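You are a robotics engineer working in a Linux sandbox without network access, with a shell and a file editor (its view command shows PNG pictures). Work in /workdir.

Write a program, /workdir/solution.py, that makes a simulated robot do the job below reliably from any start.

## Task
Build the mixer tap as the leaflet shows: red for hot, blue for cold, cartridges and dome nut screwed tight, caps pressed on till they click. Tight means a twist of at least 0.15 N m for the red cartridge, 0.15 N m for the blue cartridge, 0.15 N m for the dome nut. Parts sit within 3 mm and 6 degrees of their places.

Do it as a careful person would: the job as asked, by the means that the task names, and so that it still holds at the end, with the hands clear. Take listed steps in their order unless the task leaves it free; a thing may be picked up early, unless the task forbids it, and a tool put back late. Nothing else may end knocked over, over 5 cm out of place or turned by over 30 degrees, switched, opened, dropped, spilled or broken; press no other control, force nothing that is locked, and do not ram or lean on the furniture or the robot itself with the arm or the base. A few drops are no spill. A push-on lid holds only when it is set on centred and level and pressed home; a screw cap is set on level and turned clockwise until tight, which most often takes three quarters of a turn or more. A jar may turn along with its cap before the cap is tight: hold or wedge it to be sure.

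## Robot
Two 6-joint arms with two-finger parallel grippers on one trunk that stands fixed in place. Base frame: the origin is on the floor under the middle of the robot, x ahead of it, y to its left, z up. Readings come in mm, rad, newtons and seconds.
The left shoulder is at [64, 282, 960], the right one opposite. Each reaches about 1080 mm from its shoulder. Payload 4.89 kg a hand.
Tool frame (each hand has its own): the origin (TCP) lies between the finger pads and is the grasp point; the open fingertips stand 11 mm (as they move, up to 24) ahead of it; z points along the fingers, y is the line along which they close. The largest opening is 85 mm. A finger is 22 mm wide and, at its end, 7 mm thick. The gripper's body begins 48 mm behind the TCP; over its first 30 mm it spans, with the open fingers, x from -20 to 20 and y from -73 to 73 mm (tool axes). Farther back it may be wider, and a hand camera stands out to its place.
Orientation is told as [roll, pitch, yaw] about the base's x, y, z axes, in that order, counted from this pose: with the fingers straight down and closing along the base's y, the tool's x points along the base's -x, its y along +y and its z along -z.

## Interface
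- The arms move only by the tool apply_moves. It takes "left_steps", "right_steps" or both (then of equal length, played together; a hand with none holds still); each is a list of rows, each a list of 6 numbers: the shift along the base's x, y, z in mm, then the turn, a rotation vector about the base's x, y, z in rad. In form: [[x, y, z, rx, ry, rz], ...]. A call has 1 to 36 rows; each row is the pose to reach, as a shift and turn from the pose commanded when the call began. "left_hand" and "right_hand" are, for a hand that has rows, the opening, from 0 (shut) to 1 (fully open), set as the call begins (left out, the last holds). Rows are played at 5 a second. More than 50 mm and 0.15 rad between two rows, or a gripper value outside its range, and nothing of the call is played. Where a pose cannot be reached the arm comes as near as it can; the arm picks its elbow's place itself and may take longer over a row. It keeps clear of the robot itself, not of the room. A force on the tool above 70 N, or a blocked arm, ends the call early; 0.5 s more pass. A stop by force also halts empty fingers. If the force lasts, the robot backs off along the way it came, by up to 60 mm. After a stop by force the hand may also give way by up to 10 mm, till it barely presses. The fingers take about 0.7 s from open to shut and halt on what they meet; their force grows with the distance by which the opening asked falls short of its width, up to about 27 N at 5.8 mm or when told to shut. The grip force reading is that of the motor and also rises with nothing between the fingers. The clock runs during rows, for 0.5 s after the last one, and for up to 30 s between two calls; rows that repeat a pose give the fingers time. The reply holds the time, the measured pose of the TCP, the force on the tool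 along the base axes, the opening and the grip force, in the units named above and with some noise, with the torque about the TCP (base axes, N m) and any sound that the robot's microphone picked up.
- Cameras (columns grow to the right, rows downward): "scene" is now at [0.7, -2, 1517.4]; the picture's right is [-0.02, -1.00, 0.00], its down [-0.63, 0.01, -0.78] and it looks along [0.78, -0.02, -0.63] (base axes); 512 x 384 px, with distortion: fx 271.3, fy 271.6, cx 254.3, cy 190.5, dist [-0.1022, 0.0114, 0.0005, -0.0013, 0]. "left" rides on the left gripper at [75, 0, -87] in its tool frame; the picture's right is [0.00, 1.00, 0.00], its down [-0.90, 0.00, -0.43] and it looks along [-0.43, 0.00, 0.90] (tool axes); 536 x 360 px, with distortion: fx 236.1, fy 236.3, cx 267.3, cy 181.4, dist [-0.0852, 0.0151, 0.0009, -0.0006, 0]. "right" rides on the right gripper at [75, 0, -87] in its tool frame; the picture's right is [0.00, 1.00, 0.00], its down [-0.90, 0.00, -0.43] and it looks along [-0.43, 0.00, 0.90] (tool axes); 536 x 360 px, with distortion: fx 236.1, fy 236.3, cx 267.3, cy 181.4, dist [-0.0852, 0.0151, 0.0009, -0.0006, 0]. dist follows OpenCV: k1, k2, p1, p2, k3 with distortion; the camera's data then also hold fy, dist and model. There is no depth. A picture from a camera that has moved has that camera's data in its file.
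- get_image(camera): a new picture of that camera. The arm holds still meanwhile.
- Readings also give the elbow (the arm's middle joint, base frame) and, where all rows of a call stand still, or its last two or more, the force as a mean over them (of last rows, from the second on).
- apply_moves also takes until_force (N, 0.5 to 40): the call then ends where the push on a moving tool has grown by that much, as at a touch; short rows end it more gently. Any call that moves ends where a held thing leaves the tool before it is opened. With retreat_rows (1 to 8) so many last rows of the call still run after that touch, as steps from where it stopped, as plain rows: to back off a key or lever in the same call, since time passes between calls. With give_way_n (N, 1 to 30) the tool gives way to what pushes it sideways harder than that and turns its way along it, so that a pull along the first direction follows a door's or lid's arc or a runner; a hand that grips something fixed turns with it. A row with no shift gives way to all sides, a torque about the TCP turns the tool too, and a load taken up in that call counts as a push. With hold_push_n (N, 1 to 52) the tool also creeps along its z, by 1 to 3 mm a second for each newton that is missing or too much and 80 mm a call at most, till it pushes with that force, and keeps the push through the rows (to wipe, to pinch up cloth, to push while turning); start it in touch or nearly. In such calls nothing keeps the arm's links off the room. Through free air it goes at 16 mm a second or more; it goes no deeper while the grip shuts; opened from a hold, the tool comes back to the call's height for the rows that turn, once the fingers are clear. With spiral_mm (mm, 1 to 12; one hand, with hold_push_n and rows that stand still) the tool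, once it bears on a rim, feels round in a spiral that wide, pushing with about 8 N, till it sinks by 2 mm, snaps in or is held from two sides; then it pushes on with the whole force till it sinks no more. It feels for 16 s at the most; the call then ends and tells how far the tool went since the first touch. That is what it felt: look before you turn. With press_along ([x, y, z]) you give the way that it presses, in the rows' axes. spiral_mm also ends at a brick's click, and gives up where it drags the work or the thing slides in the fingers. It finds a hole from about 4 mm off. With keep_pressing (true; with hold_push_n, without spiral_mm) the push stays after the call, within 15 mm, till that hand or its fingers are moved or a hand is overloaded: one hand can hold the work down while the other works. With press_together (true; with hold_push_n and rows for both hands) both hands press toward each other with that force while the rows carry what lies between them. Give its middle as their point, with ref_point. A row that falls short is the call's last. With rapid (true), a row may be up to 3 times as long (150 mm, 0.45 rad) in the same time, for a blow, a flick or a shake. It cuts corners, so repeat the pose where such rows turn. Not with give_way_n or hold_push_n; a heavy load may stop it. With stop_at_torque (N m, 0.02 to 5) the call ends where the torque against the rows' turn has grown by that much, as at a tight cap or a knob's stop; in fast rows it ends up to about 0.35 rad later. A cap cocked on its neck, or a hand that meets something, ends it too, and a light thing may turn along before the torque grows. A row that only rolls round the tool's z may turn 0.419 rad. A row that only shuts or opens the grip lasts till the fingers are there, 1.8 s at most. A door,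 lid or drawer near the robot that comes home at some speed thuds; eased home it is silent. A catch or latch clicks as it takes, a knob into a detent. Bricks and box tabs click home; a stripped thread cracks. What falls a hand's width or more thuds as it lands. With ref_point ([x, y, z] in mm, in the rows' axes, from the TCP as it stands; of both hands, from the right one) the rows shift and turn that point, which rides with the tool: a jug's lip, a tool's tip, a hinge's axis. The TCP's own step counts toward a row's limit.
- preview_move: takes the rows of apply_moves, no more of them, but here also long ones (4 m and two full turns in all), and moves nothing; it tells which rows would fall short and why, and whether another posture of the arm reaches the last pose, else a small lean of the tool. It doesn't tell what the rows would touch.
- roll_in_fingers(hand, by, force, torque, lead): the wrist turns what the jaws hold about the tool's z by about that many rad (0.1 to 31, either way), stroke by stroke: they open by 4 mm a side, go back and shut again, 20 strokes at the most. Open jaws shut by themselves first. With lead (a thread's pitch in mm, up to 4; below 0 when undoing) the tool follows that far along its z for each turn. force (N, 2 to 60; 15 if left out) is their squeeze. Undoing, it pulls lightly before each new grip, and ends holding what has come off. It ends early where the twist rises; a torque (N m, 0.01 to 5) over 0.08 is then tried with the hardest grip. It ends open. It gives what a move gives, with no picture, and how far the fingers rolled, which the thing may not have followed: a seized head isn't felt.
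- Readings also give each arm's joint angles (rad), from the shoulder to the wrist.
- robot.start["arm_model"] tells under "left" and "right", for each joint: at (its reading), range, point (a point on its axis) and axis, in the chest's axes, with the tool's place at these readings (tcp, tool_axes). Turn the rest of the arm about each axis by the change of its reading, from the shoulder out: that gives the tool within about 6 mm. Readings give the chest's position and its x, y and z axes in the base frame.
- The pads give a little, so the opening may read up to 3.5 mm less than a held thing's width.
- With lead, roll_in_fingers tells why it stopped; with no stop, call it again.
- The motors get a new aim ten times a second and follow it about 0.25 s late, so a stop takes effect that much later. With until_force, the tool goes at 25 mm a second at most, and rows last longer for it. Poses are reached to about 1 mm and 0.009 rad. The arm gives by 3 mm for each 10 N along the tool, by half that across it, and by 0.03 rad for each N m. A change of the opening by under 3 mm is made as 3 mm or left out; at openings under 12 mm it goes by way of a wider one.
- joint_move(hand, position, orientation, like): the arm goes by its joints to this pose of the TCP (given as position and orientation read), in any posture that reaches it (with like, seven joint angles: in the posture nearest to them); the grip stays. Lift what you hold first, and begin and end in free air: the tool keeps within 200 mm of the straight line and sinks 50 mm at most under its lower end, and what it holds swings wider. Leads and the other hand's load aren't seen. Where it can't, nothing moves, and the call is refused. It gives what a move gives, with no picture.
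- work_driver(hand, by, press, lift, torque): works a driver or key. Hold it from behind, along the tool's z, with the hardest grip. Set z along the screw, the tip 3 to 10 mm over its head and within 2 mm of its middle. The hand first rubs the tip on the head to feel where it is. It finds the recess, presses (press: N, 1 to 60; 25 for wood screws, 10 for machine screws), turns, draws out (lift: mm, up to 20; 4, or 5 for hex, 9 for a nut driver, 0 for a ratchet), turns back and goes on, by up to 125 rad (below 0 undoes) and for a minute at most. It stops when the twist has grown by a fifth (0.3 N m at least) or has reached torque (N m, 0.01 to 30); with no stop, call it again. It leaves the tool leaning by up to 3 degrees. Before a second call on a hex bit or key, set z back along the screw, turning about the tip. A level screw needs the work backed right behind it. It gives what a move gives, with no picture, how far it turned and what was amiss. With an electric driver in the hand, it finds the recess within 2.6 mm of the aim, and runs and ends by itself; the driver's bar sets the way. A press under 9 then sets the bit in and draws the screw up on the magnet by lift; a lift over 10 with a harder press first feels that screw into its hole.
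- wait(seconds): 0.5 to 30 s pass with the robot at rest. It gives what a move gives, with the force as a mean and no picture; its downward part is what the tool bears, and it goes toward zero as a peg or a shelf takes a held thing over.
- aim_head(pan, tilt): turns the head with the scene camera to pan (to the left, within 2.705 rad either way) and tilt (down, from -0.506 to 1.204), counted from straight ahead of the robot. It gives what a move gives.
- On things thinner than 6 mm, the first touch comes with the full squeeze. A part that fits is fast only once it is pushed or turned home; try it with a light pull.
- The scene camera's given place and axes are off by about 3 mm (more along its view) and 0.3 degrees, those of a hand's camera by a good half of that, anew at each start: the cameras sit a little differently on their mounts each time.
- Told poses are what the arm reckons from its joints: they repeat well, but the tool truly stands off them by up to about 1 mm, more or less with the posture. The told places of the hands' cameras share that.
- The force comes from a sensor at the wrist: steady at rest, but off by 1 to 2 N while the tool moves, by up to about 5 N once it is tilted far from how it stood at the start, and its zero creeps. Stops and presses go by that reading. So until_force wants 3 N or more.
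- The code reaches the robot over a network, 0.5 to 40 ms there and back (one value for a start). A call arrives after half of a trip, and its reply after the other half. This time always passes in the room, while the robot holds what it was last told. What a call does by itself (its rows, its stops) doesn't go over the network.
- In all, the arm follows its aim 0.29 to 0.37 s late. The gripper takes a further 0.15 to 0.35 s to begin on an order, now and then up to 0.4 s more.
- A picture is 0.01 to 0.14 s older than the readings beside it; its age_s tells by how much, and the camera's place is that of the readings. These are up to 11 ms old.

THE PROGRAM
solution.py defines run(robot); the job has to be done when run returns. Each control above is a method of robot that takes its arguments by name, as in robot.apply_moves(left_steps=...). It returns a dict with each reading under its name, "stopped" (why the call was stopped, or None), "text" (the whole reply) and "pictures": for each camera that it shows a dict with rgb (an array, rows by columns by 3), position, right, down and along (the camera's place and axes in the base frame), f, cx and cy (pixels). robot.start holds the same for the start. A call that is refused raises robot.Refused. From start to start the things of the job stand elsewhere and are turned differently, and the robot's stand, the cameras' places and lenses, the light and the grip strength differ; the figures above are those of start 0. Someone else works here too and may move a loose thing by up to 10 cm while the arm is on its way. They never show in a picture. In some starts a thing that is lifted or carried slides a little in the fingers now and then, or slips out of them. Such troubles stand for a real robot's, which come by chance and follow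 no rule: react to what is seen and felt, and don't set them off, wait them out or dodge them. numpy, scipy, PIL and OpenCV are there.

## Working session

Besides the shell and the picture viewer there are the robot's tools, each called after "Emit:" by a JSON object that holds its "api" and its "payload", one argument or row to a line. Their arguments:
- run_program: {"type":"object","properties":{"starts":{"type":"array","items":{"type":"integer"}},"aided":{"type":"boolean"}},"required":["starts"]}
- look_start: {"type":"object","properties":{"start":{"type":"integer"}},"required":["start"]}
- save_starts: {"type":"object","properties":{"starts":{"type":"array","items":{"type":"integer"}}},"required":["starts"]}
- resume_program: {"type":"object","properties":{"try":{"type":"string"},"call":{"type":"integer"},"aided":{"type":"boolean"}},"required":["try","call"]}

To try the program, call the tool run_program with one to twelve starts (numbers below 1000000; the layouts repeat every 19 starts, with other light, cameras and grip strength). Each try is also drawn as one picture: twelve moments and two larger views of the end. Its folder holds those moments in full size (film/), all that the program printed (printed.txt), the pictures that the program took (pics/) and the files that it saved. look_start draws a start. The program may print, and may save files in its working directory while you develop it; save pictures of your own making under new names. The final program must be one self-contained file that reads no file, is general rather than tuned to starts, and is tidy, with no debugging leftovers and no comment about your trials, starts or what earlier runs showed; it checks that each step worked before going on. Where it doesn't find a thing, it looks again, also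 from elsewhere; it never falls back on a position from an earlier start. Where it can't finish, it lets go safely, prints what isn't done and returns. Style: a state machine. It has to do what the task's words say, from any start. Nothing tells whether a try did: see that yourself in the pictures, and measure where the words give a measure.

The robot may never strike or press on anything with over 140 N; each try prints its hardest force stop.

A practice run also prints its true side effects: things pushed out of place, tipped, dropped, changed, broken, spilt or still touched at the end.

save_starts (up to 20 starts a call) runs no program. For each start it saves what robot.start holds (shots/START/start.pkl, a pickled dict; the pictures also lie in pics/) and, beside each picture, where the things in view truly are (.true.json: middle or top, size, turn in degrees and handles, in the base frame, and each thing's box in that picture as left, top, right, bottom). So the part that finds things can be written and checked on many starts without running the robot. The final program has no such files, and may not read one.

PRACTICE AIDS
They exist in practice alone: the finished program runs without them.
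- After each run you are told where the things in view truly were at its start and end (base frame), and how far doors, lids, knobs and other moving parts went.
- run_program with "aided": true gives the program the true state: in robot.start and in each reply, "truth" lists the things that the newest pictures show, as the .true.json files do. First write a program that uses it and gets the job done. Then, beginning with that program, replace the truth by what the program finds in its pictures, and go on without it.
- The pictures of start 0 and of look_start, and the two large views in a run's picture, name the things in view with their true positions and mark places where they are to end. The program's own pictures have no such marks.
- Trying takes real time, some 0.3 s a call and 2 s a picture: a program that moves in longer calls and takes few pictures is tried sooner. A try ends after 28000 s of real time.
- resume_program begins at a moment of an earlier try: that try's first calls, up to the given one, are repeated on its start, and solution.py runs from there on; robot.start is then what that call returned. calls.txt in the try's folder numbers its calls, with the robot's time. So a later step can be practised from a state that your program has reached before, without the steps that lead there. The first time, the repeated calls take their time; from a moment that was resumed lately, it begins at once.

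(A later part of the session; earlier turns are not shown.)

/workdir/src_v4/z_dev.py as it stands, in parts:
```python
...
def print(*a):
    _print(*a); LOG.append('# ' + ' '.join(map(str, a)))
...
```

```bash
cd /workdir && sed -n 900,1400p solution.py
```

```text
        for corners in hidden:
            cv2.fillConvexPoly(free, cv2.convexHull(np.int32(corners * ZOOM + 1)), 0)
        free[[0, -1]], free[:, [0, -1]] = 0, 0
        self.slopes = np.dstack([(dx * dx).mean(-1), (dx * dy).mean(-1), (dy * dy).mean(-1), free]) * free[..., None]

    def at(self, pixels):
        column, row = np.moveaxis((pixels * ZOOM + ZOOM / 2).astype(int), -1, 0)
        return self.slopes[row.clip(0, self.slopes.shape[0] - 1), column.clip(0, self.slopes.shape[1] - 1)]

    def shows(self, points):
        return self.at(self.view.project(points))[..., 3] > 0

    def agreement(self, pixels, tangents, faint=0.1):
        """How well the picture's edges follow the tangents at rows of pixels: near 0 for chance, and 1 at best."""
        xx, xy, yy, free = np.moveaxis(self.at(pixels), -1, 0)
        tx, ty = np.moveaxis(tangents, -1, 0)
        along = np.abs(xx * tx * tx + 2 * xy * tx * ty + yy * ty * ty) / (tx * tx + ty * ty + 1e-9)
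        along, across = np.sqrt(along), np.sqrt(np.abs(xx + yy - along))
        return ((across - along) / (across + along + faint)).mean(-1) / np.maximum(free.mean(-1), 0.6)

    def edge_score(self, lines):
        scores = [self.agreement(pixels, np.gradient(pixels, axis=-2)) for pixels in map(self.view.project, lines)]
        return 0.7 * np.mean(scores, axis=0) + 0.3 * np.min(scores, axis=0)

    def score(self, kind, feet, yaws=None, count=48):
        """The edge score of a part at each of some feet; without yaws its polygons count as circles."""
        rims = [rim._replace(radius=rim.radius * 1.04, sides=0) if rim.sides and yaws is None else rim
                for rim in LOOKS[kind].rims]
        return self.edge_score([rim_points(rim, feet, yaws, self.view.eye, count) for rim in rims])

    def colours(self, rim, feet):
        pixels = self.view.project(rim_points(rim, feet, 0.0, self.view.eye, round(12 * math.pi / rim.arc[1])))
        column, row = np.moveaxis((pixels + 0.5).astype(int), -1, 0)
        height, width, _ = self.view.rgb.shape
        return self.view.rgb[row.clip(0, height - 1), column.clip(0, width - 1)].astype(float)

    def ground(self, kind, feet):
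        return self.colours(Rim(kind.width / 2 + 9, 0), feet)

    def painted(self, kind, feet, share):
        """Whether a part at each of some feet would have its colours, and no white appliance under it."""
        ground = np.median(self.ground(kind, feet), axis=1, keepdims=True)
        shares = [test(self.colours(rim, feet), ground).mean(-1) for rim, test in LOOKS[kind].paints.items()]
        return (np.min(shares, axis=0) > share) & ~(is_grey(ground, None) & (ground.sum(-1) > self.bright))[:, 0]

    def best_yaw(self, kind, foot):
        """The yaw that fits a part at foot best, and its score."""
        if kind is SPOUT:
            yaws = np.radians(np.arange(0, 360, 0.5))
            scores = self.edge_score(tube_lines(foot, yaws, self.view.eye))
        else:
            yaws = np.radians(np.arange(0, 360 / kind.faces))
            scores = self.score(kind, np.tile(foot, (len(yaws), 1)), yaws, 96)
        return yaws[np.argmax(scores)], scores.max()

    def refine(self, kind, foot, reach):
        """The best match for a part within reach of foot."""
        yaw = None
        for half, step in ((reach, 1.0), (1.2, 0.2)):
            feet = level_grid(foot, half, step).reshape(-1, 3)
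            scores = self.score(kind, feet, yaw)
            foot = feet[np.argmax(scores)]
            yaw = self.best_yaw(kind, foot)[0] if kind.faces else 0.0
        return Part(kind, foot, yaw, scores.max())

    def matches(self, kind, centre, half, least, share=0.6):
        """The matches for a kind of part around centre, best first."""
        grid = level_grid(centre, half, 2.0)
        feet, scores = grid.reshape(-1, 3), np.zeros(grid.shape[:2])
        tried = np.flatnonzero(self.shows(feet + face_height(kind) * UP))
        tried = tried[self.painted(kind, feet[tried], share)]
        scores.flat[tried] = self.score(kind, feet[tried], count=24)
        found = [self.refine(kind, grid[index], 2.0) for index in peaks(scores, 7, 0.5 * least, 12)]
        found = [part for part in found if part.score > least and self.painted(kind, part.foot[None], share)[0]]
        return sorted(found, key=lambda part: -part.score)

    def grounded(self, part, body):
        """The match, moved along the line of sight to the height of what it stands on."""
        kind, feet = part.kind, part.foot[None]
        if body.plate.inset(part.foot) > 0:
            height = PLATE_TOP
        elif np.mean(greenness(self.ground(kind, feet)) > 0.03) > 0.3:
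            on_stand = kind is RING and np.median(greenness(self.colours(Rim(4, 5), feet))) < 0.03
            height = kind.rest if on_stand else TRAY_FLOOR
        else:
            height = 0.0
        if height == part.foot[2]:
            return part
        sight = part.foot + face_height(kind) * UP - self.view.eye
        return self.refine(kind, part.foot + sight * (height - part.foot[2]) / sight[2], 2.0)

    def parts(self, body):
        """All loose parts in sight."""
        found = []
        for kind, looks in LOOKS.items():
            for part in self.matches(kind, at_height(self.view.eye, kind.rest), SIGHT, looks.least):
                part = self.grounded(part, body)
                taken = body.columns() + [column for other in found for column in other.columns()]
                painted_on = kind in CAPS and min(apart(part.foot, dot) for dot in body.dots()) < 8
                armless = kind is SPOUT and self.best_yaw(kind, part.foot)[1] < looks.least
                occupied = any(apart(part.foot, column) < column[2] + kind.width / 4 for column in taken)
                part.score -= 0.0 if self.would_show(part) else 0.1
                if part.score > looks.least and not (painted_on or armless or occupied):
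                    found.append(part)
        return found

    def would_show(self, part):
        """Whether a part's place lies in plain sight."""
        outline = [part.foot + 0.8 * part.kind.width * heading(a) + height * UP
                   for a in np.arange(0, 6.2, 0.5) for height in (0, face_height(part.kind))]
        return apart(part.foot, self.view.eye) < 0.7 * SIGHT and self.shows(np.array(outline)).all()

    def find_again(self, part, reach):
        """The match for a known part near its place, or None."""
        kind, least = part.kind, 0.7 * LOOKS[part.kind].least
        for seen in self.matches(kind, part.foot, reach, least, 0.3):
            if kind is SPOUT and self.best_yaw(kind, seen.foot)[1] < LOOKS[kind].least:
                seen.yaw = part.yaw
            return seen
        return None

    def sees_seal(self, foot):
        """Whether a valve's bore shows rubber rather than brass."""
        return np.median(blueness(self.colours(Rim(7, 8, FAR), foot[None]))) > -0.17

# ---------------------------------------------------------------- finding a part that has fallen


def is_bright(rgb, ground):
    return is_grey(rgb, ground) & (lift(rgb, ground) > 0.1)


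class Shape(namedtuple("Shape", "contour paint painted waist least flutes", defaults=(0,))):
    """A part as a turned shape.

    Its contour of (radius, height) runs from the hole in its foot to that in its top. Painted and waist are the
    heights between which it has its paint and can be gripped; least is the least score of a match. Flutes run
    along its widest stretch.
    """

    @property
    def middle(self):
        return np.mean(self.painted)

    def radius(self, height):
        radii, heights = np.array(self.contour)[1:-1].T
        return np.interp(height, heights, radii)

    def underside(self, axes):
        """How far it reaches down from its middle, for each of some ways that its axis points."""
        radii, heights = np.array(self.contour).T
        return (np.hypot(axes[:, :1], axes[:, 1:2]) * radii - axes[:, 2:] * (heights - self.middle)).max(1)

    def depth(self, axes):
        """How far its surface lies straight under its middle."""
        x, y, z = axes.T
        return 1 / np.maximum(np.hypot(x, y) / self.radius(self.middle), abs(z) / self.middle)


CARTRIDGE_CONTOUR = ((0, 0), (10, 0), (10, 10.5), (14, 10.5), (14, 19), (10.6, 19), (10.6, 28),
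                     (4, 28), (4, 65), (0, 65))
CAP_CONTOUR = ((4.7, 0), (9.5, 0), (9.6, 11.2), (0, 13))
SHAPES = {
    SEAL: Shape(((4.3, 0), (9.4, 0.7), (9.4, 7.3), (4.3, 8)), is_black, (0, 8), (2, 6), 0.3),
    RED_CARTRIDGE: Shape(CARTRIDGE_CONTOUR, is_red, (19.5, 28), (11, 18), 0.28),
    BLUE_CARTRIDGE: Shape(CARTRIDGE_CONTOUR, is_blue, (19.5, 28), (11, 18), 0.28),
    COVER: Shape(((16.5, 0), (22, 0), (19.8, 26.5), (5.2, 28)), is_bright, (0, 28), (2, 16), 0.24),
    HANDLE: Shape(((6, 0), (18, 0), (23.3, 10.7), (21, 20.7), (4.7, 22.2)), is_cream, (0, 22), (9, 13), 0.3),
    RED_CAP: Shape(CAP_CONTOUR, is_red, (0, 13), (1, 10), 0.33),
    BLUE_CAP: Shape(CAP_CONTOUR, is_blue, (0, 13), (1, 10), 0.33),
    RING: Shape(((10.6, 0), (17.8, 0), (17.8, 5), (10.6, 5)), is_white, (0, 5), (1, 4), 0.4),
    NUT: Shape(((5, 0), (16.3, 0), (16.3, 14), (12.8, 17.7), (0, 22)), is_bright, (0, 22), (2, 12), 0.21, flutes=12),
}
SLANTS = np.radians(np.arange(0, 181, 3))

# A part in any attitude; its axis points from its foot to its top.
Fallen = namedtuple("Fallen", "score middle axis")


def unit(vectors):
    return vectors / (np.linalg.norm(vectors, axis=-1, keepdims=True) + 1e-9)


def evenly(items, weights, count):
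    """So many of some items, picked at even steps of their summed weights."""
    sums = np.cumsum(weights)
    return items[np.searchsorted(sums, (np.arange(count) + 0.5) / count * sums[-1])]


def aspect(shape, slant):
    """What a shape shows to an eye that is slanted from its axis towards x.

    Gives dashes along its edges and spots of its paint, both from its middle, and the edges' whole length.
    """
    eye, corners = np.array([math.sin(slant), 0.0, math.cos(slant)]), np.array(shape.contour, float)
    runs = [np.linspace(a, b, math.ceil(math.dist(a, b)), endpoint=False) for a, b in zip(corners, corners[1:])]
    contour = np.vstack([*runs, corners[-1]])
    spokes = np.array([heading(a) for a in np.linspace(0, 2 * math.pi, 73)])
    net = contour[:, None, :1] * spokes + contour[:, None, 1:] * UP
    knots, upward = net[:-1, :-1], net[1:, :-1]
    facing = np.cross(net[:-1, 1:] - upward, net[1:, 1:] - knots) @ eye
    front, creased = np.pad(facing > 0, ((1, 1), (0, 0))), (contour[:, None] == corners).all(-1).any(-1)
    fluted = (contour[1:, :1] == corners[:, 0].max()) & (np.arange(72) * shape.flutes % 72 < shape.flutes)
    dashes = np.vstack([np.stack([net[:, :-1], net[:, 1:]], -2)[creased[:, None] & (front[1:] | front[:-1])],
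                        np.stack([knots, upward], -2)[(facing > 0) != (np.roll(facing > 0, 1, axis=1) & ~fluted)]])

    def in_sight(points):
        x, y, z = np.moveaxis(points[..., None, :] + np.arange(2, 60, 2)[:, None] * eye, -1, 0)
        return (np.hypot(x, y) > np.interp(z, corners[1:-1, 1], corners[1:-1, 0], 0, 0) - 0.8).all(-1)

    lengths = np.linalg.norm(np.cross(dashes[:, 1] - dashes[:, 0], eye), axis=-1) * in_sight(dashes.mean(1))
    areas = facing.clip(0) * ((abs(knots[..., 2] - shape.middle) <= np.ptp(shape.painted) / 2) * in_sight(knots) + 1e-9)
    spots = evenly(knots.reshape(-1, 3), areas.ravel(), 20)
    return evenly(dashes, lengths, 72) - shape.middle * UP, spots - shape.middle * UP, lengths.sum()


class Hunter:
    """Finds one kind of part, in any attitude, in several pictures of one spot. It leaves out some known columns."""

    def __init__(self, kind, views, room, known=()):
        self.shape, self.room = SHAPES[kind], room
        self.radius = self.shape.radius(self.shape.middle)
        self.dashes, self.spots, self.lengths = map(np.array, zip(*(aspect(self.shape, slant) for slant in SLANTS)))
        self.finders = [Finder(view, 0, [(x, y, radius + 1.5, top) for x, y, radius, top in known]) for view in views]
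        self.paints = [self.paint_map(finder) for finder in self.finders]
        self.random = np.random.default_rng(0)

    def blurred(self, picture, view, radii):
        return cv2.GaussianBlur(picture, (0, 0), radii * self.radius * view.picture["f"] / view.eye[2])

    def paint_map(self, finder):
        """Where a picture has the part's colour, unless all around has it too."""
        rgb = finder.view.rgb
        ground = np.float32(cv2.medianBlur(np.uint8(rgb.clip(0, 255)), 75))
        paint = self.shape.paint(rgb, ground) * finder.slopes[1::ZOOM, 1::ZOOM, 3]
        return paint - self.blurred(paint, finder.view, 2.0)

    def score(self, middles, axes):
        """How well the part matches in each of some poses, less a penalty for sinking in or for hovering."""
        scores = []
        for finder, paint in zip(self.finders, self.paints):
            sight = unit(finder.view.eye - middles)
            side = unit(np.cross(axes, sight))
            frames = np.stack([np.cross(side, axes), side, axes], 1)
            slants = np.round(np.arccos((sight * axes).sum(1).clip(-1, 1)) / SLANTS[1]).astype(int)
            ends = finder.view.project(middles[:, None] + self.dashes[slants].reshape(len(axes), -1, 3) @ frames)
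            agreement = finder.agreement((ends[:, ::2] + ends[:, 1::2]) / 2, ends[:, ::2] - ends[:, 1::2], 0.25)
            painted = sampled(paint, finder.view.project(middles[:, None] + self.spots[slants] @ frames), 0.0)
            weight = self.lengths[slants] / self.lengths.mean()
            scores.append(0.08 + (agreement - 0.08) * weight + 0.25 * painted.mean(1))
        sunk = self.room.skyline(middles) + self.shape.depth(axes) - 2 - middles[:, 2]
        hovering = middles[:, 2] - self.shape.underside(axes) - self.room.ground(middles, self.radius) - 2
        penalty = 0.1 * sunk.clip(0) + 0.01 * hovering.clip(0, 6) + ~self.room.holds(middles, 0.6 * self.radius)
        return np.sum(scores, axis=0) / max(len(scores), 3) + 0.005 * axes[:, 2] - penalty

    def anneal(self, middles, axes, spread):
        """The best pose that is bred from some, by ever smaller random steps."""
        scores = self.score(middles, axes)
        while spread > 0.15:
            best = np.argsort(-scores)[:math.ceil(8 * spread)]
            parents = self.random.choice(best, 400)
            steps = self.random.normal(size=(2, 400, 3)) * self.random.uniform(0, spread, (2, 400, 1))
            bred = middles[parents] + steps[0], unit(axes[parents] + steps[1] / 10)
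            middles, axes = np.vstack([middles[best], bred[0]]), np.vstack([axes[best], bred[1]])
            scores, spread = np.r_[scores[best], self.score(*bred)], 0.8 * spread
        return Fallen(scores.max(), middles[scores.argmax()], axes[scores.argmax()])

    def guesses(self, site, axes):
        """Poses near a point; half of them rest on the ground."""
        middles = site + self.random.normal(size=axes.shape) * 0.3 * self.radius
        middles[:, 2] = np.where(np.arange(len(axes)) % 2, self.room.ground(middles) + self.shape.underside(axes),
                                 np.maximum(middles[:, 2], self.room.skyline(middles) + self.shape.depth(axes)))
        return middles, axes

    def fit(self, site):
        """The best match near a point: of a part that lies anyhow, the other way round, on its foot or on its top."""
        match = self.anneal(*self.guesses(site, unit(self.random.normal(size=(3000, 3)))), 4.0)
        others = [self.anneal(*self.guesses(near, np.tile(axis, (800, 1))), 1.5)
                  for near, axis in ((match.middle, -match.axis), (site, UP), (site, -UP))]
        return max(match, *others, key=lambda fallen: fallen.score)

    def sites(self, centre):
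        """The points around centre at which the part could rest and all pictures show much of its paint."""
        grid, heights, shares = level_grid(at_height(centre, 0), 170, 3.0), np.arange(4, 130, 4)[:, None, None], []
        for finder, paint in zip(self.finders, self.paints):
            blurred = self.blurred(paint, finder.view, 0.6)
            shares.append([sampled(blurred, finder.view.project(grid + height * UP), 0.0) for height in heights])
        skyline = self.room.skyline(grid)
        lowest = skyline + min(self.radius, self.shape.middle) - 3
        highest = ndimage.maximum_filter(skyline, int(self.radius / 2)) + 1.4 * self.radius + 8
        resting = (heights > lowest) & (heights < highest) & self.room.holds(grid, 0.7 * self.radius)
        sites = []
        for layer, row, column in peaks((np.mean(shares, axis=0) + np.min(shares, axis=0)) * resting, 3, 0.1, 300):
            site = at_height(grid[row, column], heights.flat[layer])
            if all(math.dist(site, other) > self.radius for other in sites):
                sites.append(site)
        return sites[:10]

    def matches(self, centre):
        """The matches around centre that are worth a closer look, best first."""
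        found = [fallen for fallen in map(self.fit, self.sites(centre)) if fallen.score > 0.85 * self.shape.least]
        return sorted(found, key=lambda fallen: -fallen.score)

# ---------------------------------------------------------------- standing a part up again


STEEPEST_TILT = math.radians(-60)
PAD_SPOTS = [(across, depth) for across in range(-9, 10, 3) for depth in range(0, 13, 2)]
# Ways to come round a fallen part: the slack, by how much the fingertips may come to rest on something, and the cost.
SQUEEZES = ((16, 0.0, 0), (9, 0.0, 5), (7, 2.5, 15))

# A grip on a fallen part: its middle lies at hold. With the tilt end it can be let go at this height over the ground.
Righting = namedtuple("Righting", "cost width pose hold end height")


def rightings(kind, fallen):
    """The grips across a fallen part's axis, each with the tilt that stands it up best, and those that only move it."""
    shape, period = SHAPES[kind], math.pi if kind in (SEAL, RING) else 2 * math.pi
    totter = 0.6 * math.atan2(shape.contour[1][0], shape.middle)
    for yaw in ANY_YAW:
        skew = abs(fallen.axis @ heading(yaw + math.pi / 2))
        lean = math.atan2(fallen.axis @ heading(yaw), fallen.axis[2])
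        for tilt in TILTS:
            if skew < 0.2:
                ends = np.arange(STEEPEST_TILT, TILTS.max(), 0.05)
                left = abs(wrap(lean + tilt - ends, period))
                costs = np.minimum(10 * (left / totter) ** 2, 20 + 20 * left) + 3 * ends ** 2 + 20 * skew
                cost, end, width, waist = costs.min(), ends[costs.argmin()], kind.width, shape.waist
            elif skew > 0.97 and kind.height < 30:
                cost, end, width, waist = 90, 0.0, kind.height, (shape.middle,) * 2
            else:
                break
            axis, down = fallen.axis @ Pose(None, yaw, tilt).axes, -Pose(None, 0.0, end).axes[2]
            line = (np.linspace(*waist, 9) - shape.middle)[:, None] * axis
            height = shape.underside((Pose(None, 0.0, end).axes @ axis)[None])[0]
            for across, depth in PAD_SPOTS:
                hold = np.array([across, 0.0, tip_length(width) - depth]) - line[4]
                x, _, z = (hold + line).T
                inside = np.minimum(FINGER_HALF_WIDTH - abs(x), tip_length(width) - z)
                fall = max(0.0, 0.5 - height + (tip_edge(width, end) - hold) @ down)
                if inside[4] >= 2 and fall < 6:
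                    yield Righting(cost + 5 * tilt ** 2 + fall - 1.5 * inside.clip(-2, 5).mean(), width,
                                   holding(fallen.middle, hold, yaw, tilt), hold, end, height + fall)


def setting_pose(arm, kind, righting, room):
    """The pose that sets a fallen part down on a clear spot in a tray; None where there is none.

    A hand that leans far points away from the robot, so that its wrist hangs out over the worktop's edge.
    """
    spots = [(tray.at + along * heading(tray.yaw) + across * heading(tray.yaw + math.pi / 2), TRAY_DEPTH / 2 - across)
             for tray in room.trays for along in range(-90, 91, 15) for across in range(65, -16, -16)]
    spots = [(spot, min(room.gap(spot[None]) - kind.width / 2, edge / 2, 30)) for spot, edge in spots]
    yaws = ANY_YAW[np.cos(ANY_YAW) < -0.8] if righting.end < TILTS.min() else ANY_YAW[::3]
    for spot, gap in sorted(spots, key=lambda pair: apart(pair[0], righting.pose.at) / 30 - pair[1]):
        if gap > 10:
            middle = spot + righting.height * UP
            cost, pose = best_pose(arm, kind.opening, middle, righting.hold, yaws, righting.end, room, 170.0)
            if cost < math.inf:
                return pose
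    return None


def plan_righting(arms, kind, fallen, room):
    """How to take a fallen part and set it down upright, or as nearly so as one turn of the wrist allows."""
    ways = sorted(((righting.cost + cost, righting, slack, rest) for righting in rightings(kind, fallen)
                   for slack, rest, cost in SQUEEZES), key=lambda way: way[0])
    roomier = room._replace(back=room.back + LEAFLET_DOUBT)
    options = ((cost + pose_cost(arm, righting.pose, closing_points(righting.width, slack) - rest * UP,
                                 roomier if rest else room, 100.0), arm, righting, slack)
               for cost, righting, slack, rest in ways for arm in arms)
    options = islice((option for option in options if option[0] < math.inf), 150)
    for cost, arm, righting, slack in sorted(options, key=lambda option: option[0])[::5]:
        placing = setting_pose(arm, kind, righting, room)
        if placing is not None:
            part = Part(replace(kind, width=righting.width, slack=slack), fallen.middle)
            return Grasp(cost, arm, part, righting.hold, righting.pose, placing, False)
    return Grasp(math.inf)

# ---------------------------------------------------------------- the job


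MOST_SETBACKS = 12
MOST_TRIES = 2
MOST_STROKES = 60
HEIGHT_TOLERANCE = 2.5
HEADING_TOLERANCE = math.radians(2.5)
SNUG_TWIST, TIGHT_TWIST = 0.13, 0.26
CAP_PUSH = 20.0
SWINGS = (0.0, 0.4, -0.4, 0.8, -0.8, 1.3, -1.3)


class State(Enum):
    LOCATE = auto()
    CALIBRATE = auto()
    SURVEY = auto()
    CHOOSE = auto()
    SEARCH = auto()
    SIGHT = auto()
    APPROACH = auto()
    GRIP = auto()
    CARRY = auto()
    LOWER = auto()
    SEAT = auto()
    CLICK = auto()
    START_THREAD = auto()
    SCREW = auto()
    RELEASE = auto()
    CHECK = auto()
    RETAKE = auto()
    ALIGN = auto()
    ADVANCE = auto()
    DROPPED = auto()
    HUNT = auto()
    INSPECT = auto()
    FETCH = auto()
    STAND_UP = auto()
    RECOVER = auto()
    GIVE_UP = auto()
    END = auto()


class Job:
    """The state machine. Each state is the method of its name, which gives the next state."""

    def __init__(self, robot):
        self.robot = robot
        self.arms = [Arm(robot, "left"), Arm(robot, "right")]
        self.body = None
        self.trays = []
        self.loose = []         # the parts that lie about
        self.stands = []        # columns for what the parts rested on at first
        self.done = 0           # steps of the leaflet
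        self.begin_step()

    def begin_step(self):
        self.setbacks = 0
        self.blocks = []        # columns for what the fingers have met
        self.tried = []         # where the hand has gone for the part
        self.hunted = []        # the spots at which it has been looked for as a fallen part
        self.leads = []         # where it may lie
        self.mistaken = []      # where it only seemed to lie
        self.fallen = None      # how it lies
        self.grasp = None
        self.hold = None        # where the held part's foot lies in the tool's axes
        self.turned = 0.0       # the held part's yaw from the tool's
        self.last_seen = None
        self.placed = False     # whether the part may be on the tap
        self.fastened = False   # whether it has clicked or come tight
        self.level = 0.0        # its foot's height on the tap
        self.yaw = 0.0          # its yaw there

    def run(self):
        state = State.LOCATE
        while state is not State.END:
            try:
                state = getattr(self, state.name.lower())()
            except (Trouble, self.robot.Refused, ArithmeticError, ValueError) as trouble:
                remedy = State.DROPPED if isinstance(trouble, Slipped) and self.hold is not None else State.RECOVER
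                state = State.END if state is State.GIVE_UP else self.setback(trouble, remedy)

    def setback(self, reason, remedy):
        print(f"Step {self.done + 1}, {self.kind.name}: {reason}")
        self.setbacks += 1
        return remedy if self.setbacks <= MOST_SETBACKS else State.GIVE_UP

    # -- what is where

    @property
    def step(self):
        return LEAFLET[self.done]

    @property
    def kind(self):
        return self.step.kind

    @property
    def target(self):
        """Where the hand takes the present part's foot."""
        return self.body.point(self.step.place, self.step.seat + self.kind.short)

    @property
    def foot(self):
        """Where the held part's foot is."""
        return self.arm.position + self.arm.axes @ self.hold

    def tap_columns(self, steps):
        parts = [Part(step.kind, self.body.point(step.place, step.seat), self.body.front) for step in LEAFLET[:steps]]
        return self.body.columns() + [column for part in parts for column in part.columns()]

    def room(self, without=None):
        loose = [column for part in self.loose if part is not without for column in part.columns()]
        columns = self.tap_columns(self.done + self.placed) + self.stands + self.blocks + loose
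        back = np.mean([slab.at[0] for slab in self.trays or [self.body.plate]]) + LEAFLET_FOOT
        return Room(columns, self.body.plate, self.trays, back)

    def tap_alone(self):
        return self.room()._replace(columns=self.tap_columns(self.done + self.placed))

    def around_target(self):
```

```bash
cd /workdir && sed -n 1400,1964p solution.py | head -c 29000
```

```text
    def around_target(self):
        return self.room().only(lambda column: apart(column, self.target) > 5)

    def beside_target(self):
        """What stands to either side of the present place, which leaves out the spout's arm."""
        return self.room().only(lambda column: abs((at_height(column, 0) - self.target) @ heading(self.body.yaw)) > 5)

    @property
    def clear(self):
        """The height above which nothing stands."""
        return max(column[3] for column in self.room().columns) + 12

    def aloft(self, pose):
        hanging = 0.0 if self.hold is None else -(pose.axes @ self.hold)[2]
        return pose.level_with(self.clear + max(hanging, 36.0))

    def riding(self):
        """Points of the fingers and of what they hold, in the tool's axes."""
        points = [finger_points(self.arm.opening)]
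        if self.hold is not None:
            axes = Pose(None, 0.0, self.grasp.pose.tilt).axes
            points += [self.hold + (offset * heading(self.turned) + radius * heading(a) + height * UP) @ axes
                       for offset, radius, top in self.kind.columns for a in np.arange(0, 6.2, 0.4)
                       for height in np.linspace(top - 20 if offset else 0, top, 4)]
        return np.vstack(points)

    def tries(self, point):
        return sum(apart(point, spot) < 10 for spot in self.tried)

    def candidates(self):
        return [part for part in self.loose if part.kind is self.kind and self.tries(part.foot) < MOST_TRIES]

    def spots(self):
        """Where to look for a part: where it was last, at the trays, round the tap and along the worktop."""
        plate = self.body.point(POST, 0, PLATE_MIDDLE)
        row = [plate + (0, across, 0) for across in (0, 150, 300, 450, -150, -300, -450)]
        return [self.last_seen] * (self.last_seen is not None) + [tray.at for tray in self.trays] + row

    def unhunted(self):
        return [spot for spot in self.spots()
                if self.kind in SHAPES and all(apart(spot, old) > 40 for old in self.hunted)]

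    def placing_pose(self):
        yaws = placing_yaws(self.kind, self.body, self.turned)
        cost, pose = best_pose(self.arm, self.kind.opening, self.target, self.hold, yaws, self.grasp.pose.tilt,
                               self.around_target(), self.step.mouth + 8 - self.target[2])
        if cost == math.inf:
            raise Trouble("the hand can't bring it to its place")
        return pose

    # -- moves

    def use(self, arm):
        for other in self.arms:
            if other is not arm:
                other.park()
        self.arm = arm

    def rise(self):
        above = self.aloft(self.arm.pose)
        if self.arm.position[2] < above.at[2] - 3:
            self.arm.travel(above, stride=20)

    def fly(self, goal, **options):
        """Rises clear of everything and goes to a pose up there."""
        self.rise()
        self.arm.travel(goal, **options)

    def swing(self, axis, hold, last, tilt, lead, **options):
        """Swings the hand about a part's axis to the yaw last. Gives whether it was stopped and how far it turned."""
        arm = self.arm
        first = arm.unwound(arm.pose)
        path = [holding(at_height(axis, max(axis[2] + lead * (yaw - first), self.step.seat)), hold, yaw, tilt)
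                for yaw in np.linspace(first, last, int(abs(last - first) / 0.005) + 2)[1:]]
        stopped = arm.follow(path, **options)
        return stopped, first - arm.unwound(arm.pose)

    def take(self, hold):
        """Notes that the fingers hold the part, so that where it has been looked for no longer counts."""
        self.hold, self.tried, self.hunted, self.mistaken = hold, [], [], []

    def note_blocks(self):
        """Notes that the fingertips have met something."""
        opening = self.arm.opening
        tips = np.array([(0, side * (opening / 2 + 3), tip_length(opening)) for side in (-1, 1)])
        self.blocks += [(x, y, 1, z + 3) for x, y, z in self.arm.pose.carries(tips)]

    def check_hold(self):
        if self.arm.opening < self.kind.width - 6:
            raise Slipped("it slipped out of the fingers")

    def let_go(self):
        self.last_seen, self.yaw = self.foot, self.arm.pose.yaw + self.turned
        self.placed, self.hold = self.grasp.for_tap and apart(self.foot, self.target) < 50, None
        self.arm.set_fingers(self.kind.opening)

    def free_hand(self):
        """Leaves what the hand holds on the tap, or else where it came from."""
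        arm = self.arm
        if self.hold is not None:
            if apart(self.foot, self.target) > 8 or self.foot[2] > self.step.mouth:
                back = holding(self.grasp.part.foot, self.hold, self.grasp.pose.yaw, self.grasp.pose.tilt)
                self.fly(self.aloft(back))
                arm.feel(back.raised(-3), 3.0, 5)
            self.let_go()
        elif self.body is not None and arm.position[2] < self.clear + 30:
            arm.set_fingers(max(arm.opening, self.kind.opening))

    # -- measurements

    def measure_body(self, near):
        """Measures the body with the working hand, from as near to a pose as it can. Tells whether that worked."""
        tried = []
        for pose in dot_lookouts(self.arm, self.aloft(near), self.body, self.riding(), self.tap_alone(), SWINGS):
            if all(apart(pose.at, other.at) + 100 * abs(pose.yaw - other.yaw) > 60 for other in tried):
                tried.append(pose)
                self.fly(pose)
                view = self.arm.look()
                pixels = dot_pixels(view, self.body)
                body = None if pixels is None else fit_body(view, pixels, self.body)
                if body is not None:
                    self.body = body
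                    return True
                if len(tried) == 5:
                    break
        return False

    def touch(self, pose, opening, force):
        """Comes down with the fingertips towards a pose. Gives how far above it they are stopped."""
        arm = self.arm
        self.fly(self.aloft(pose), opening=opening)
        if not arm.feel(pose.raised(10), 5.0, 5):
            arm.feel(pose.raised(-9 - 0.3 * force), 1.0, force)
        excess = arm.position[2] - pose.at[2]
        self.rise()
        return excess

    def look_down(self, point, swing=0.0):
        """Looks down on a spot with the hand on that side."""
        self.use(max(self.arms, key=lambda arm: arm.sign * point[1]))
        self.fly(overhead(self.arm, point, 200, swing), opening=0)
        return self.arm.look()

    def look_round(self, point):
        """Looks closely at a point from all sides, with the hand on that side."""
        self.use(max(self.arms, key=lambda arm: arm.sign * point[1]))
        views = []
        for pose in close_lookouts(self.arm, point, self.room()):
            self.fly(pose.level_with(max(pose.at[2], self.clear + 50)), opening=0)
            self.arm.travel(pose, stride=20)
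            views.append(self.arm.look())
        return views

    def note_parts(self, view):
        """Brings the list of loose parts up to date with a new picture."""
        finder = Finder(view, self.arm.opening, self.tap_columns(self.done))
        seen = [part for part in finder.parts(self.body)
                if part.kind.stand or all(apart(part.foot, stand) > stand[2] for stand in self.stands)]
        for old in self.loose:
            twin = next((new for new in seen if apart(new.foot, old.foot) < 15), None)
            if twin is None and (not finder.would_show(old) or finder.find_again(old, 3)):
                seen.append(old)
            elif twin is not None and twin.kind is not old.kind and not finder.would_show(twin):
                seen[seen.index(twin)] = old
        self.loose = seen

    def spout_heading(self):
        hub = self.body.point(POST, next(step.seat for step in LEAFLET if step.kind is SPOUT))
        for swing in SWINGS[:5]:
            self.fly(overhead(self.arm, hub + 50 * heading(self.body.front), self.clear + 70, swing), opening=0)
            yaw, score = Finder(self.arm.look(), 0).best_yaw(SPOUT, hub)
            if score > LOOKS[SPOUT].least:
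                return hub, yaw
        raise Trouble("the spout's arm can't be seen")

    # -- states

    def locate(self):
        """Finds the body and the trays with the head's camera."""
        for arm in self.arms:
            arm.park()
        for pan in (0.0, 0.35, -0.35):
            self.robot.aim_head(pan=pan, tilt=0.7)
            scene = View(self.robot.get_image(camera="scene")["pictures"]["scene"], USUAL_WORKTOP)
            body, self.trays = find_body(scene), find_trays(scene) or self.trays
            if body is not None:
                self.body = body
                break
        if self.body is None:
            return self.setback("the mixer body can't be found", State.GIVE_UP)
        return State.CALIBRATE

    def calibrate(self):
        """Finds how a hand's camera sits, and how high the worktop is for that arm."""
        arm = next((arm for arm in self.arms if not arm.calibrated), None)
        if arm is None:
            return State.CHECK if self.placed else State.SURVEY
        self.use(arm)
        middle = at_height(self.body.dots().mean(0), 165)
        bearing = arm.posture(Pose(middle, 0.0, 0.0))[2]
        shots = []
        for yaw in bearing + np.array([-2.5, -1.25, 0.0, 1.25, 2.5]):
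            near = Pose(middle + 40 * heading(yaw), yaw, 0.0)
            pose = next(dot_lookouts(arm, near, self.body, finger_points(0), self.tap_alone(), SWINGS[:3]), None)
            if pose is not None:
                self.fly(pose, opening=0)
                view = arm.look()
                pixels = dot_pixels(view, self.body)
                if pixels is not None:
                    shots.append((view.picture, pixels))
        if len(shots) < 3:
            raise Trouble("the body's dots can't be seen")
        _, body, worktop, misfit = fit_mount(shots, self.body, arm.worktop, 30.0)
        if misfit > 0.6 + 0.1 * self.setbacks:
            raise Trouble("the pictures of the body don't agree")
        self.body = body
        arm.set_worktop(worktop)
        excess = self.touch(touching_pose(arm, body.point(POST, PLATE_TOP, 80), 0, ANY_YAW, self.room()), 0, 4)
        if abs(excess) > 8:
            raise Trouble("the plate is not felt where it was seen")
        arm.set_worktop(worktop + excess)
        arm.mount, self.body, _, _ = fit_mount(shots, body, arm.worktop, 0.01)
        arm.gains = colour_gains([View(picture, arm.worktop, arm.mount) for picture, _ in shots], self.body)
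        arm.calibrated = True
        return State.CALIBRATE

    def survey(self):
        self.trays.sort(key=lambda tray: -self.arm.sign * tray.at[1])
        for index, tray in enumerate(self.trays):
            view = self.look_down(tray.at)
            self.trays[index] = fit_tray(view, tray)
            self.note_parts(view)
        self.stands = self.stands or [column for part in self.loose for column in part.columns(part.kind.stand)]
        return State.CHOOSE

    def choose(self):
        """Picks out a part for this step, rather a clear match in a tray than a doubtful one beside it."""
        grasps = [plan_grasp(self.arms, part, self.body, self.target, self.room(part), self.clear)
                  for part in self.candidates()]
        if not grasps:
            return State.SEARCH
        self.grasp = min(grasps, key=lambda grasp: grasp.cost + 40 * (grasp.part.foot[2] == 0) - 30 * grasp.part.score)
        if self.grasp.arm is None:
            self.blocks, self.last_seen = [], self.grasp.part.foot
            self.tried.append(self.last_seen)
            return self.setback("no hand can take it", State.HUNT)
        self.use(self.grasp.arm)
        return State.SIGHT

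    def sight(self):
        """Measures the body with the arm that will bring the part, standing much as it will then."""
        if not self.measure_body(self.grasp.placing):
            raise Trouble("the body's dots can't be seen")
        return State.APPROACH

    def search(self):
        """Looks for a part that stands upright. If that has led nowhere, it may have fallen over."""
        if self.setbacks > 2 and self.unhunted():
            return State.HUNT
        for swing in (0.0,) if self.unhunted() else (0.0, 1.5, -1.5):
            for spot in self.spots():
                self.note_parts(self.look_down(spot, swing))
                if self.candidates():
                    return State.CHOOSE
        return State.HUNT if self.unhunted() else self.setback("it can't be found", State.GIVE_UP)

    def approach(self):
        """Looks at the part from above and again from just over it."""
        arm, kind, self.last_seen = self.arm, self.kind, self.grasp.part.foot
        self.tried.append(self.last_seen)
        self.fly(self.aloft(self.grasp.pose), opening=kind.opening)
        self.note_parts(arm.look())
        part = next((part for part in self.loose if part.kind is kind and apart(part.foot, self.last_seen) < 15), None)
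        if part is None:
            return self.setback("it is not where it was", State.SEARCH)
        grasp = plan_grasp([arm], part, self.body, self.target, self.room(part), self.clear)
        if grasp.arm is None:
            return self.setback("this hand can't take it", State.CHOOSE)
        self.fly(self.aloft(grasp.pose))
        arm.feel(grasp.pose.raised(kind.height + 12 - kind.grip), 5.0, 6)
        seen = Finder(arm.look(), arm.opening).find_again(part, 8)
        self.loose.remove(part)
        if seen is None:
            return self.setback("it is not there on a closer look", State.SEARCH)
        self.loose.append(seen)
        yaw = grasp.pose.yaw + (wrap(seen.yaw - part.yaw, 2 * math.pi / kind.faces) if kind.faces else 0.0)
        pose = holding(seen.foot, grasp.hold, yaw, grasp.pose.tilt)
        self.grasp = grasp._replace(part=seen, pose=pose)
        arm.travel(pose.level_with(arm.position[2] - 3))
        return State.GRIP

    def grip(self):
        """Goes down round the part, shuts the fingers and lifts it a little."""
        arm, kind, part, pose = self.arm, self.kind, self.grasp.part, self.grasp.pose
        remedy = State.CHECK if self.placed else State.CHOOSE
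        if arm.feel(pose, 4.0, 6) and arm.position[2] > pose.at[2] + 2.5:
            self.note_blocks()
            self.rise()
            return self.setback("the fingers met something on the way down", remedy)
        arm.settle()
        arm.set_fingers(kind.squeeze)
        if kind.faces > 2 and 0 < arm.opening - kind.width - 2 < 4:
            # The fingers stand on two corners.
            turn = -math.copysign(math.pi / kind.faces, arm.posture(pose)[1])
            part.yaw, pose = part.yaw + turn, holding(part.foot, self.grasp.hold, pose.yaw + turn, pose.tilt)
            arm.set_fingers(kind.opening)
            arm.travel(pose)
            arm.set_fingers(kind.squeeze)
        if abs(arm.opening + 1 - kind.width) > 3.5:
            arm.set_fingers(kind.opening)
            self.rise()
            return self.setback("the fingers did not get it", remedy)
        self.take((part.foot - arm.position) @ arm.axes * (1, 0, 1))
        self.turned = part.yaw - arm.pose.yaw
        self.loose = [other for other in self.loose if apart(other.foot, part.foot) > 15]
        on_tap, self.placed = self.placed, False
        if not arm.feel(pose.raised(40 if kind is SPOUT else 12), 4.0, 8):
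            return State.CARRY
        self.check_hold()
        if on_tap:
            return State.SEAT
        self.let_go()
        self.tried = [part.foot] * MOST_TRIES
        return self.setback("it can't be lifted", State.SEARCH)

    def carry(self):
        """Takes the part over its place, and sees that the body has stayed where it was."""
        arm = self.arm
        self.rise()
        start, goal = arm.pose, self.aloft(self.placing_pose())
        sweep = np.linspace(arm.unwound(start), arm.unwound(goal)) + self.turned
        if self.kind is SPOUT and np.cos(sweep).max() > 0.5:
            # Its long arm swings round clear of what stands behind the trays.
            front = (start.at + goal.at) / 2 - (60, 0, 0)
            arm.travel(start._replace(at=front), goal._replace(at=front), goal)
        else:
            arm.travel(goal)
        if (self.setbacks or not body_in_place(arm.look(), self.body)) and not self.measure_body(goal):
            raise Trouble("the body's dots can't be seen")
        return State.LOWER

    def lower(self):
        """Brings the part down, slowly over the mouth of its place, until it meets something."""
        arm, pose = self.arm, self.placing_pose()
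        near = pose.raised(self.step.mouth - self.target[2] + 10)
        if apart(arm.aim_at, pose.at) > 0.4 or abs(wrap(arm.pose.yaw - pose.yaw)) > 0.02:
            self.fly(self.aloft(pose))
        arm.snapped = False
        if not (arm.position[2] > near.at[2] + 12 and arm.feel(near, 5.0, 5)) and not arm.feel(pose.raised(-7), 1.5, 5):
            return self.setback("it met nothing at its place", State.CARRY)
        self.check_hold()
        return State.SEAT

    def seat(self):
        """Helps a part in that is held up. One that has slid in the fingers seems to stay a little high."""
        if self.foot[2] > self.target[2] + 1.5:
            self.arm.feel_round()
        leeway = max(min(4 + 2 * self.setbacks, 10), 0.4 * (self.step.mouth - self.target[2]))
        if self.foot[2] > self.target[2] + leeway:
            return self.setback("it did not go in", State.CARRY)
        return State.START_THREAD if self.kind.threaded else State.CLICK if self.kind in CAPS else State.RELEASE

    def click(self):
        if not self.arm.snapped:
            self.arm.feel(self.arm.pose.raised(-16), 1.0, CAP_PUSH)
        self.fastened = self.arm.snapped
        return State.RELEASE

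    def start_thread(self):
        """Gives the part its first turn with the grip that brought it."""
        arm, tilt, foot = self.arm, self.grasp.pose.tilt, at_height(self.target, self.foot[2])
        self.hold = (foot - arm.position) @ arm.axes * (1, 0, 1)
        last = stroke_end(arm, self.kind, foot, self.hold, arm.unwound(arm.pose), tilt, self.around_target(), -1)
        _, turn = self.swing(foot, self.hold, last, tilt, THREAD_LEAD, turn=0.1, stop_at_torque=SNUG_TWIST)
        self.level = max(min(foot[2], self.target[2]) - THREAD_LEAD * turn, self.step.seat)
        self.let_go()
        return State.SCREW

    def screw(self):
        """Turns the part stroke by stroke, quickly until it is snug and then slowly until it is tight."""
        kind = self.kind
        strokes = plan_strokes(self.arms, self.arm, kind, self.target, self.around_target())
        if strokes.arm is None:
            raise Trouble("no hand can turn it")
        arm, tilt, hold = strokes.arm, strokes.tilt, nominal_hold(kind, strokes.tilt)
        around = apart(arm.position + arm.axes @ hold, self.target) < 5 and arm.position[2] < self.clear + 20
        if not around or abs(tilt - arm.pose.tilt) > 0.02:
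            self.rise()
            self.use(arm)
            yaw = (strokes.first + strokes.last) / 2
            self.measure_body(holding(self.target, hold, yaw, tilt))
            entry = holding(at_height(self.target, self.level), hold, yaw, tilt)
            self.fly(self.aloft(entry), opening=kind.opening)
            if arm.feel(entry, 4.0, 6):
                raise Trouble("the fingers met something on the way down")
        to_go, stops = (self.level - self.step.seat) / THREAD_LEAD + 4 * math.pi, 0
        for _ in range(MOST_STROKES):
            foot = at_height(self.target, self.level)
            first = min(strokes.first, strokes.last + 3.0) if stops else strokes.first
            first -= (first - self.yaw - math.pi / 2) % (math.pi / 3) if kind.faces else 0.0
            self.swing(foot, hold, first, tilt, 0.0)
            arm.settle()
            arm.set_fingers(0)
            last = max(strokes.last, first - 1.0) if stops else strokes.last
            pace, twist = (0.03, TIGHT_TWIST) if stops else (0.1, SNUG_TWIST)
            stopped, turn = self.swing(foot, hold, last, tilt, THREAD_LEAD, turn=pace, stop_at_torque=twist)
            loaded = arm.twist_about(foot)
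            arm.set_fingers(kind.opening)
            self.level, self.yaw = max(self.level - THREAD_LEAD * turn, self.step.seat), arm.pose.yaw - math.pi / 2
            to_go, stops = to_go - turn, stops + 1 if stopped else 0
            self.fastened = stops > 2 or (stops == 2 and abs(loaded - arm.twist_about(foot)) > 0.19)
            if self.fastened or to_go < 0:
                break
        self.rise()
        return State.CHECK

    def release(self):
        self.let_go()
        self.rise()
        return State.CHECK

    def check(self):
        """Feels for the part's top. A cap that has not clicked is pressed home with the same move."""
        step, kind, (opening, top) = self.step, self.kind, self.kind.gauge
        self.measure_body(self.arm.pose._replace(at=self.target))
        seat = self.body.point(step.place, step.seat)
        pose = touching_pose(self.arm, seat + top * UP, opening, ANY_YAW, self.around_target())
        excess = self.touch(pose, opening, 1.4 * CAP_PUSH if kind in CAPS and not self.fastened else 4)
        self.level = step.mouth if kind is SEAL else step.seat + excess
        if excess < -HEIGHT_TOLERANCE or (kind is SEAL and not Finder(self.arm.look(), opening).sees_seal(seat)):
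            self.placed = self.fastened = False
            return self.setback("it is not on the tap", State.HUNT)
        if kind.threaded and excess < kind.short - 2 and not (self.fastened and excess < HEIGHT_TOLERANCE):
            return self.setback("it is not tight yet", State.SCREW)
        if excess > HEIGHT_TOLERANCE:
            return self.setback(f"it stands {excess:.0f} mm too high", State.RETAKE)
        return State.ALIGN if kind in (SPOUT, NUT) else State.ADVANCE

    def retake(self):
        """Comes over a part that has not gone down on the tap, to set it on anew."""
        part, self.fastened = Part(self.kind, at_height(self.target, self.level), self.yaw), False
        grasp = plan_grasp([self.arm], part, self.body, self.target, self.beside_target(), self.clear)
        if grasp.arm is None:
            raise Trouble("the hand can't take it off again")
        self.grasp = grasp
        self.fly(self.aloft(grasp.pose), opening=self.kind.opening)
        return State.GRIP

    def align(self):
        """Sees that the spout points out over the plate's front, and else leads it there between the fingers."""
        hub, yaw = self.spout_heading()
        error = wrap(yaw - self.body.front)
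        if abs(error) < HEADING_TOLERANCE:
            return State.ADVANCE
        arm, opening, turn = self.arm, 2 * TUBE_RADIUS + 16, -np.clip(error, -0.5, 0.5)
        spot = hub + 55 * (heading(yaw) + TUBE_SLOPE * UP) - TUBE_RADIUS * UP
        pose = touching_pose(arm, spot, opening, (yaw, yaw + math.pi), self.beside_target())
        self.fly(self.aloft(pose), opening=opening)
        if not arm.feel(pose, 4.0, 6):
            arm.feel(holding(hub, (hub - pose.at) @ pose.axes, pose.yaw + turn, pose.tilt), 2.0, 8)
            arm.set_fingers(2 * TUBE_RADIUS)
            arm.set_fingers(opening)
        self.rise()
        return self.setback(f"the spout pointed {math.degrees(error):.0f} degrees off", State.ALIGN)

    def advance(self):
        if self.step is LEAFLET[-1]:
            for arm in self.arms:
                arm.park()
            print("The tap is built.")
            return State.END
        self.done += 1
        self.begin_step()
        return State.CHOOSE

    def dropped(self):
        """A part that has left the fingers may have gone onto the tap or back onto its stand, or lie anywhere near."""
        self.let_go()
        over_stand = self.kind.stand and apart(self.last_seen, self.grasp.part.foot) < 10
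        return State.CHECK if self.placed else State.SEARCH if over_stand else State.HUNT

    def hunt(self):
        """Looks over the next spot from three sides for the part in any attitude: in the open, and on other things."""
        kind, spot = self.kind, next(iter(self.unhunted()), None)
        if spot is None:
            return State.SEARCH
        self.hunted.append(spot)
        self.loose = [part for part in self.loose if not self.tries(part.foot)]
        views, room = [self.look_down(spot, swing) for swing in (-2.0, 0.01, 2.0)], self.room()
        leads = Hunter(kind, views, room, room.columns).matches(spot)[:3] + Hunter(kind, views, room).matches(spot)[:2]
        self.leads = [lead.middle for lead in leads]
        return State.INSPECT

    def inspect(self):
        """Follows up the next lead. A part that stands free in a tray is taken as usual; any other is fetched."""
        self.leads = [lead for lead in self.leads
                      if self.tries(lead) < 2 * MOST_TRIES and all(math.dist(lead, old) > 8 for old in self.mistaken)]
        if not self.leads:
            return State.HUNT
        kind, shape, lead, room = self.kind, SHAPES[self.kind], self.leads.pop(0), self.room()
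        views = self.look_round(lead)
        self.fallen = Hunter(kind, views, room).fit(lead) if views else Fallen(0.0, lead, UP)
        score, middle, axis = self.fallen
        if score < shape.least:
            self.mistaken.append(lead)
            return State.INSPECT
        self.last_seen = foot = at_height(middle, TRAY_FLOOR)
        upright = (abs(axis[2]) if kind in (SEAL, RING) else axis[2]) > 0.94
        in_tray = room.ground(foot[None], kind.width / 2)[0] == TRAY_FLOOR
        if upright and in_tray and abs(middle[2] - shape.middle - TRAY_FLOOR) < 3 and not self.tries(foot):
            self.loose.append(Part(kind, foot, score=score))
            return State.CHOOSE
        return self.setback("it does not stand free in a tray", State.FETCH)

    def fetch(self):
        """Takes a fallen part between the fingers."""
        self.grasp = plan_righting(self.arms, self.kind, self.fallen, self.room())
        self.tried.append(self.last_seen)
        if self.grasp.arm is None:
            self.blocks = []
            return self.setback("no hand can take it as it lies", State.INSPECT)
        arm, pose, kind = self.grasp.arm, self.grasp.pose, self.grasp.part.kind
        self.use(arm)
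        self.fly(self.aloft(pose), opening=kind.opening)
        if (arm.feel(pose.raised(12), 5.0, 5) or arm.feel(pose, 1.5, 4)) and arm.position[2] > pose.at[2] + 3.5:
            self.note_blocks()
        else:
            arm.set_fingers(kind.squeeze)
            if -5 < arm.opening - kind.width < 6:
                self.take(self.grasp.hold)
                return State.STAND_UP
            arm.set_fingers(kind.opening)
        self.hunted = []
        return self.setback("the fingers did not get it as it lies", State.HUNT)

    def stand_up(self):
        """Lifts the fallen part, turns it upright and sets it down in a tray."""
        arm, pose, height = self.arm, self.grasp.placing, self.clear + 36 + self.kind.height
        if arm.feel(arm.pose.raised(20), 4.0, 10):
            self.let_go()
            self.mistaken.append(self.fallen.middle)
            return self.setback("it can't be lifted", State.HUNT)
        start, goal = arm.pose.level_with(height), pose.level_with(height)
        arm.travel(start, stride=20)
        arm.travel(start._replace(tilt=0.0), goal._replace(tilt=0.0), goal)
        if not arm.feel(pose.raised(15), 5.0, 5):
            arm.feel(pose, 1.5, 4)
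        self.leads = [self.foot]
        self.let_go()
        return State.INSPECT

    def recover(self):
        self.free_hand()
        return State.LOCATE

    def give_up(self):
        print("Not done:", ", ".join(step.kind.name for step in LEAFLET[self.done:]))
        self.free_hand()
        for arm in self.arms:
            arm.park()
        return State.END


def run(robot):
    Job(robot).run()
```

```bash
cd /workdir && python - <<'E'
import ast,re,collections
s=open('solution.py').read()
t=ast.parse(s)
names=collections.Counter(re.findall(r'[A-Za-z_]\w*',s))
defs=set()
for n in ast.walk(t):
    if isinstance(n,(ast.FunctionDef,ast.ClassDef)): defs.add(n.name)
    if isinstance(n,ast.Name) and isinstance(n.ctx,ast.Store): defs.add(n.id)
    if isinstance(n,ast.Attribute) and isinstance(n.ctx,ast.Store): defs.add(n.attr)
    if isinstance(n,ast.alias): defs.add(n.asname or n.name)
    if isinstance(n,ast.arg): defs.add(n.arg)
print(sorted(d for d in defs if names[d]<2 and names[d.upper()]<1))
print(max(map(len,s.splitlines())))
E
cp solution.py final_v1.py
```

```text
[]
120
```

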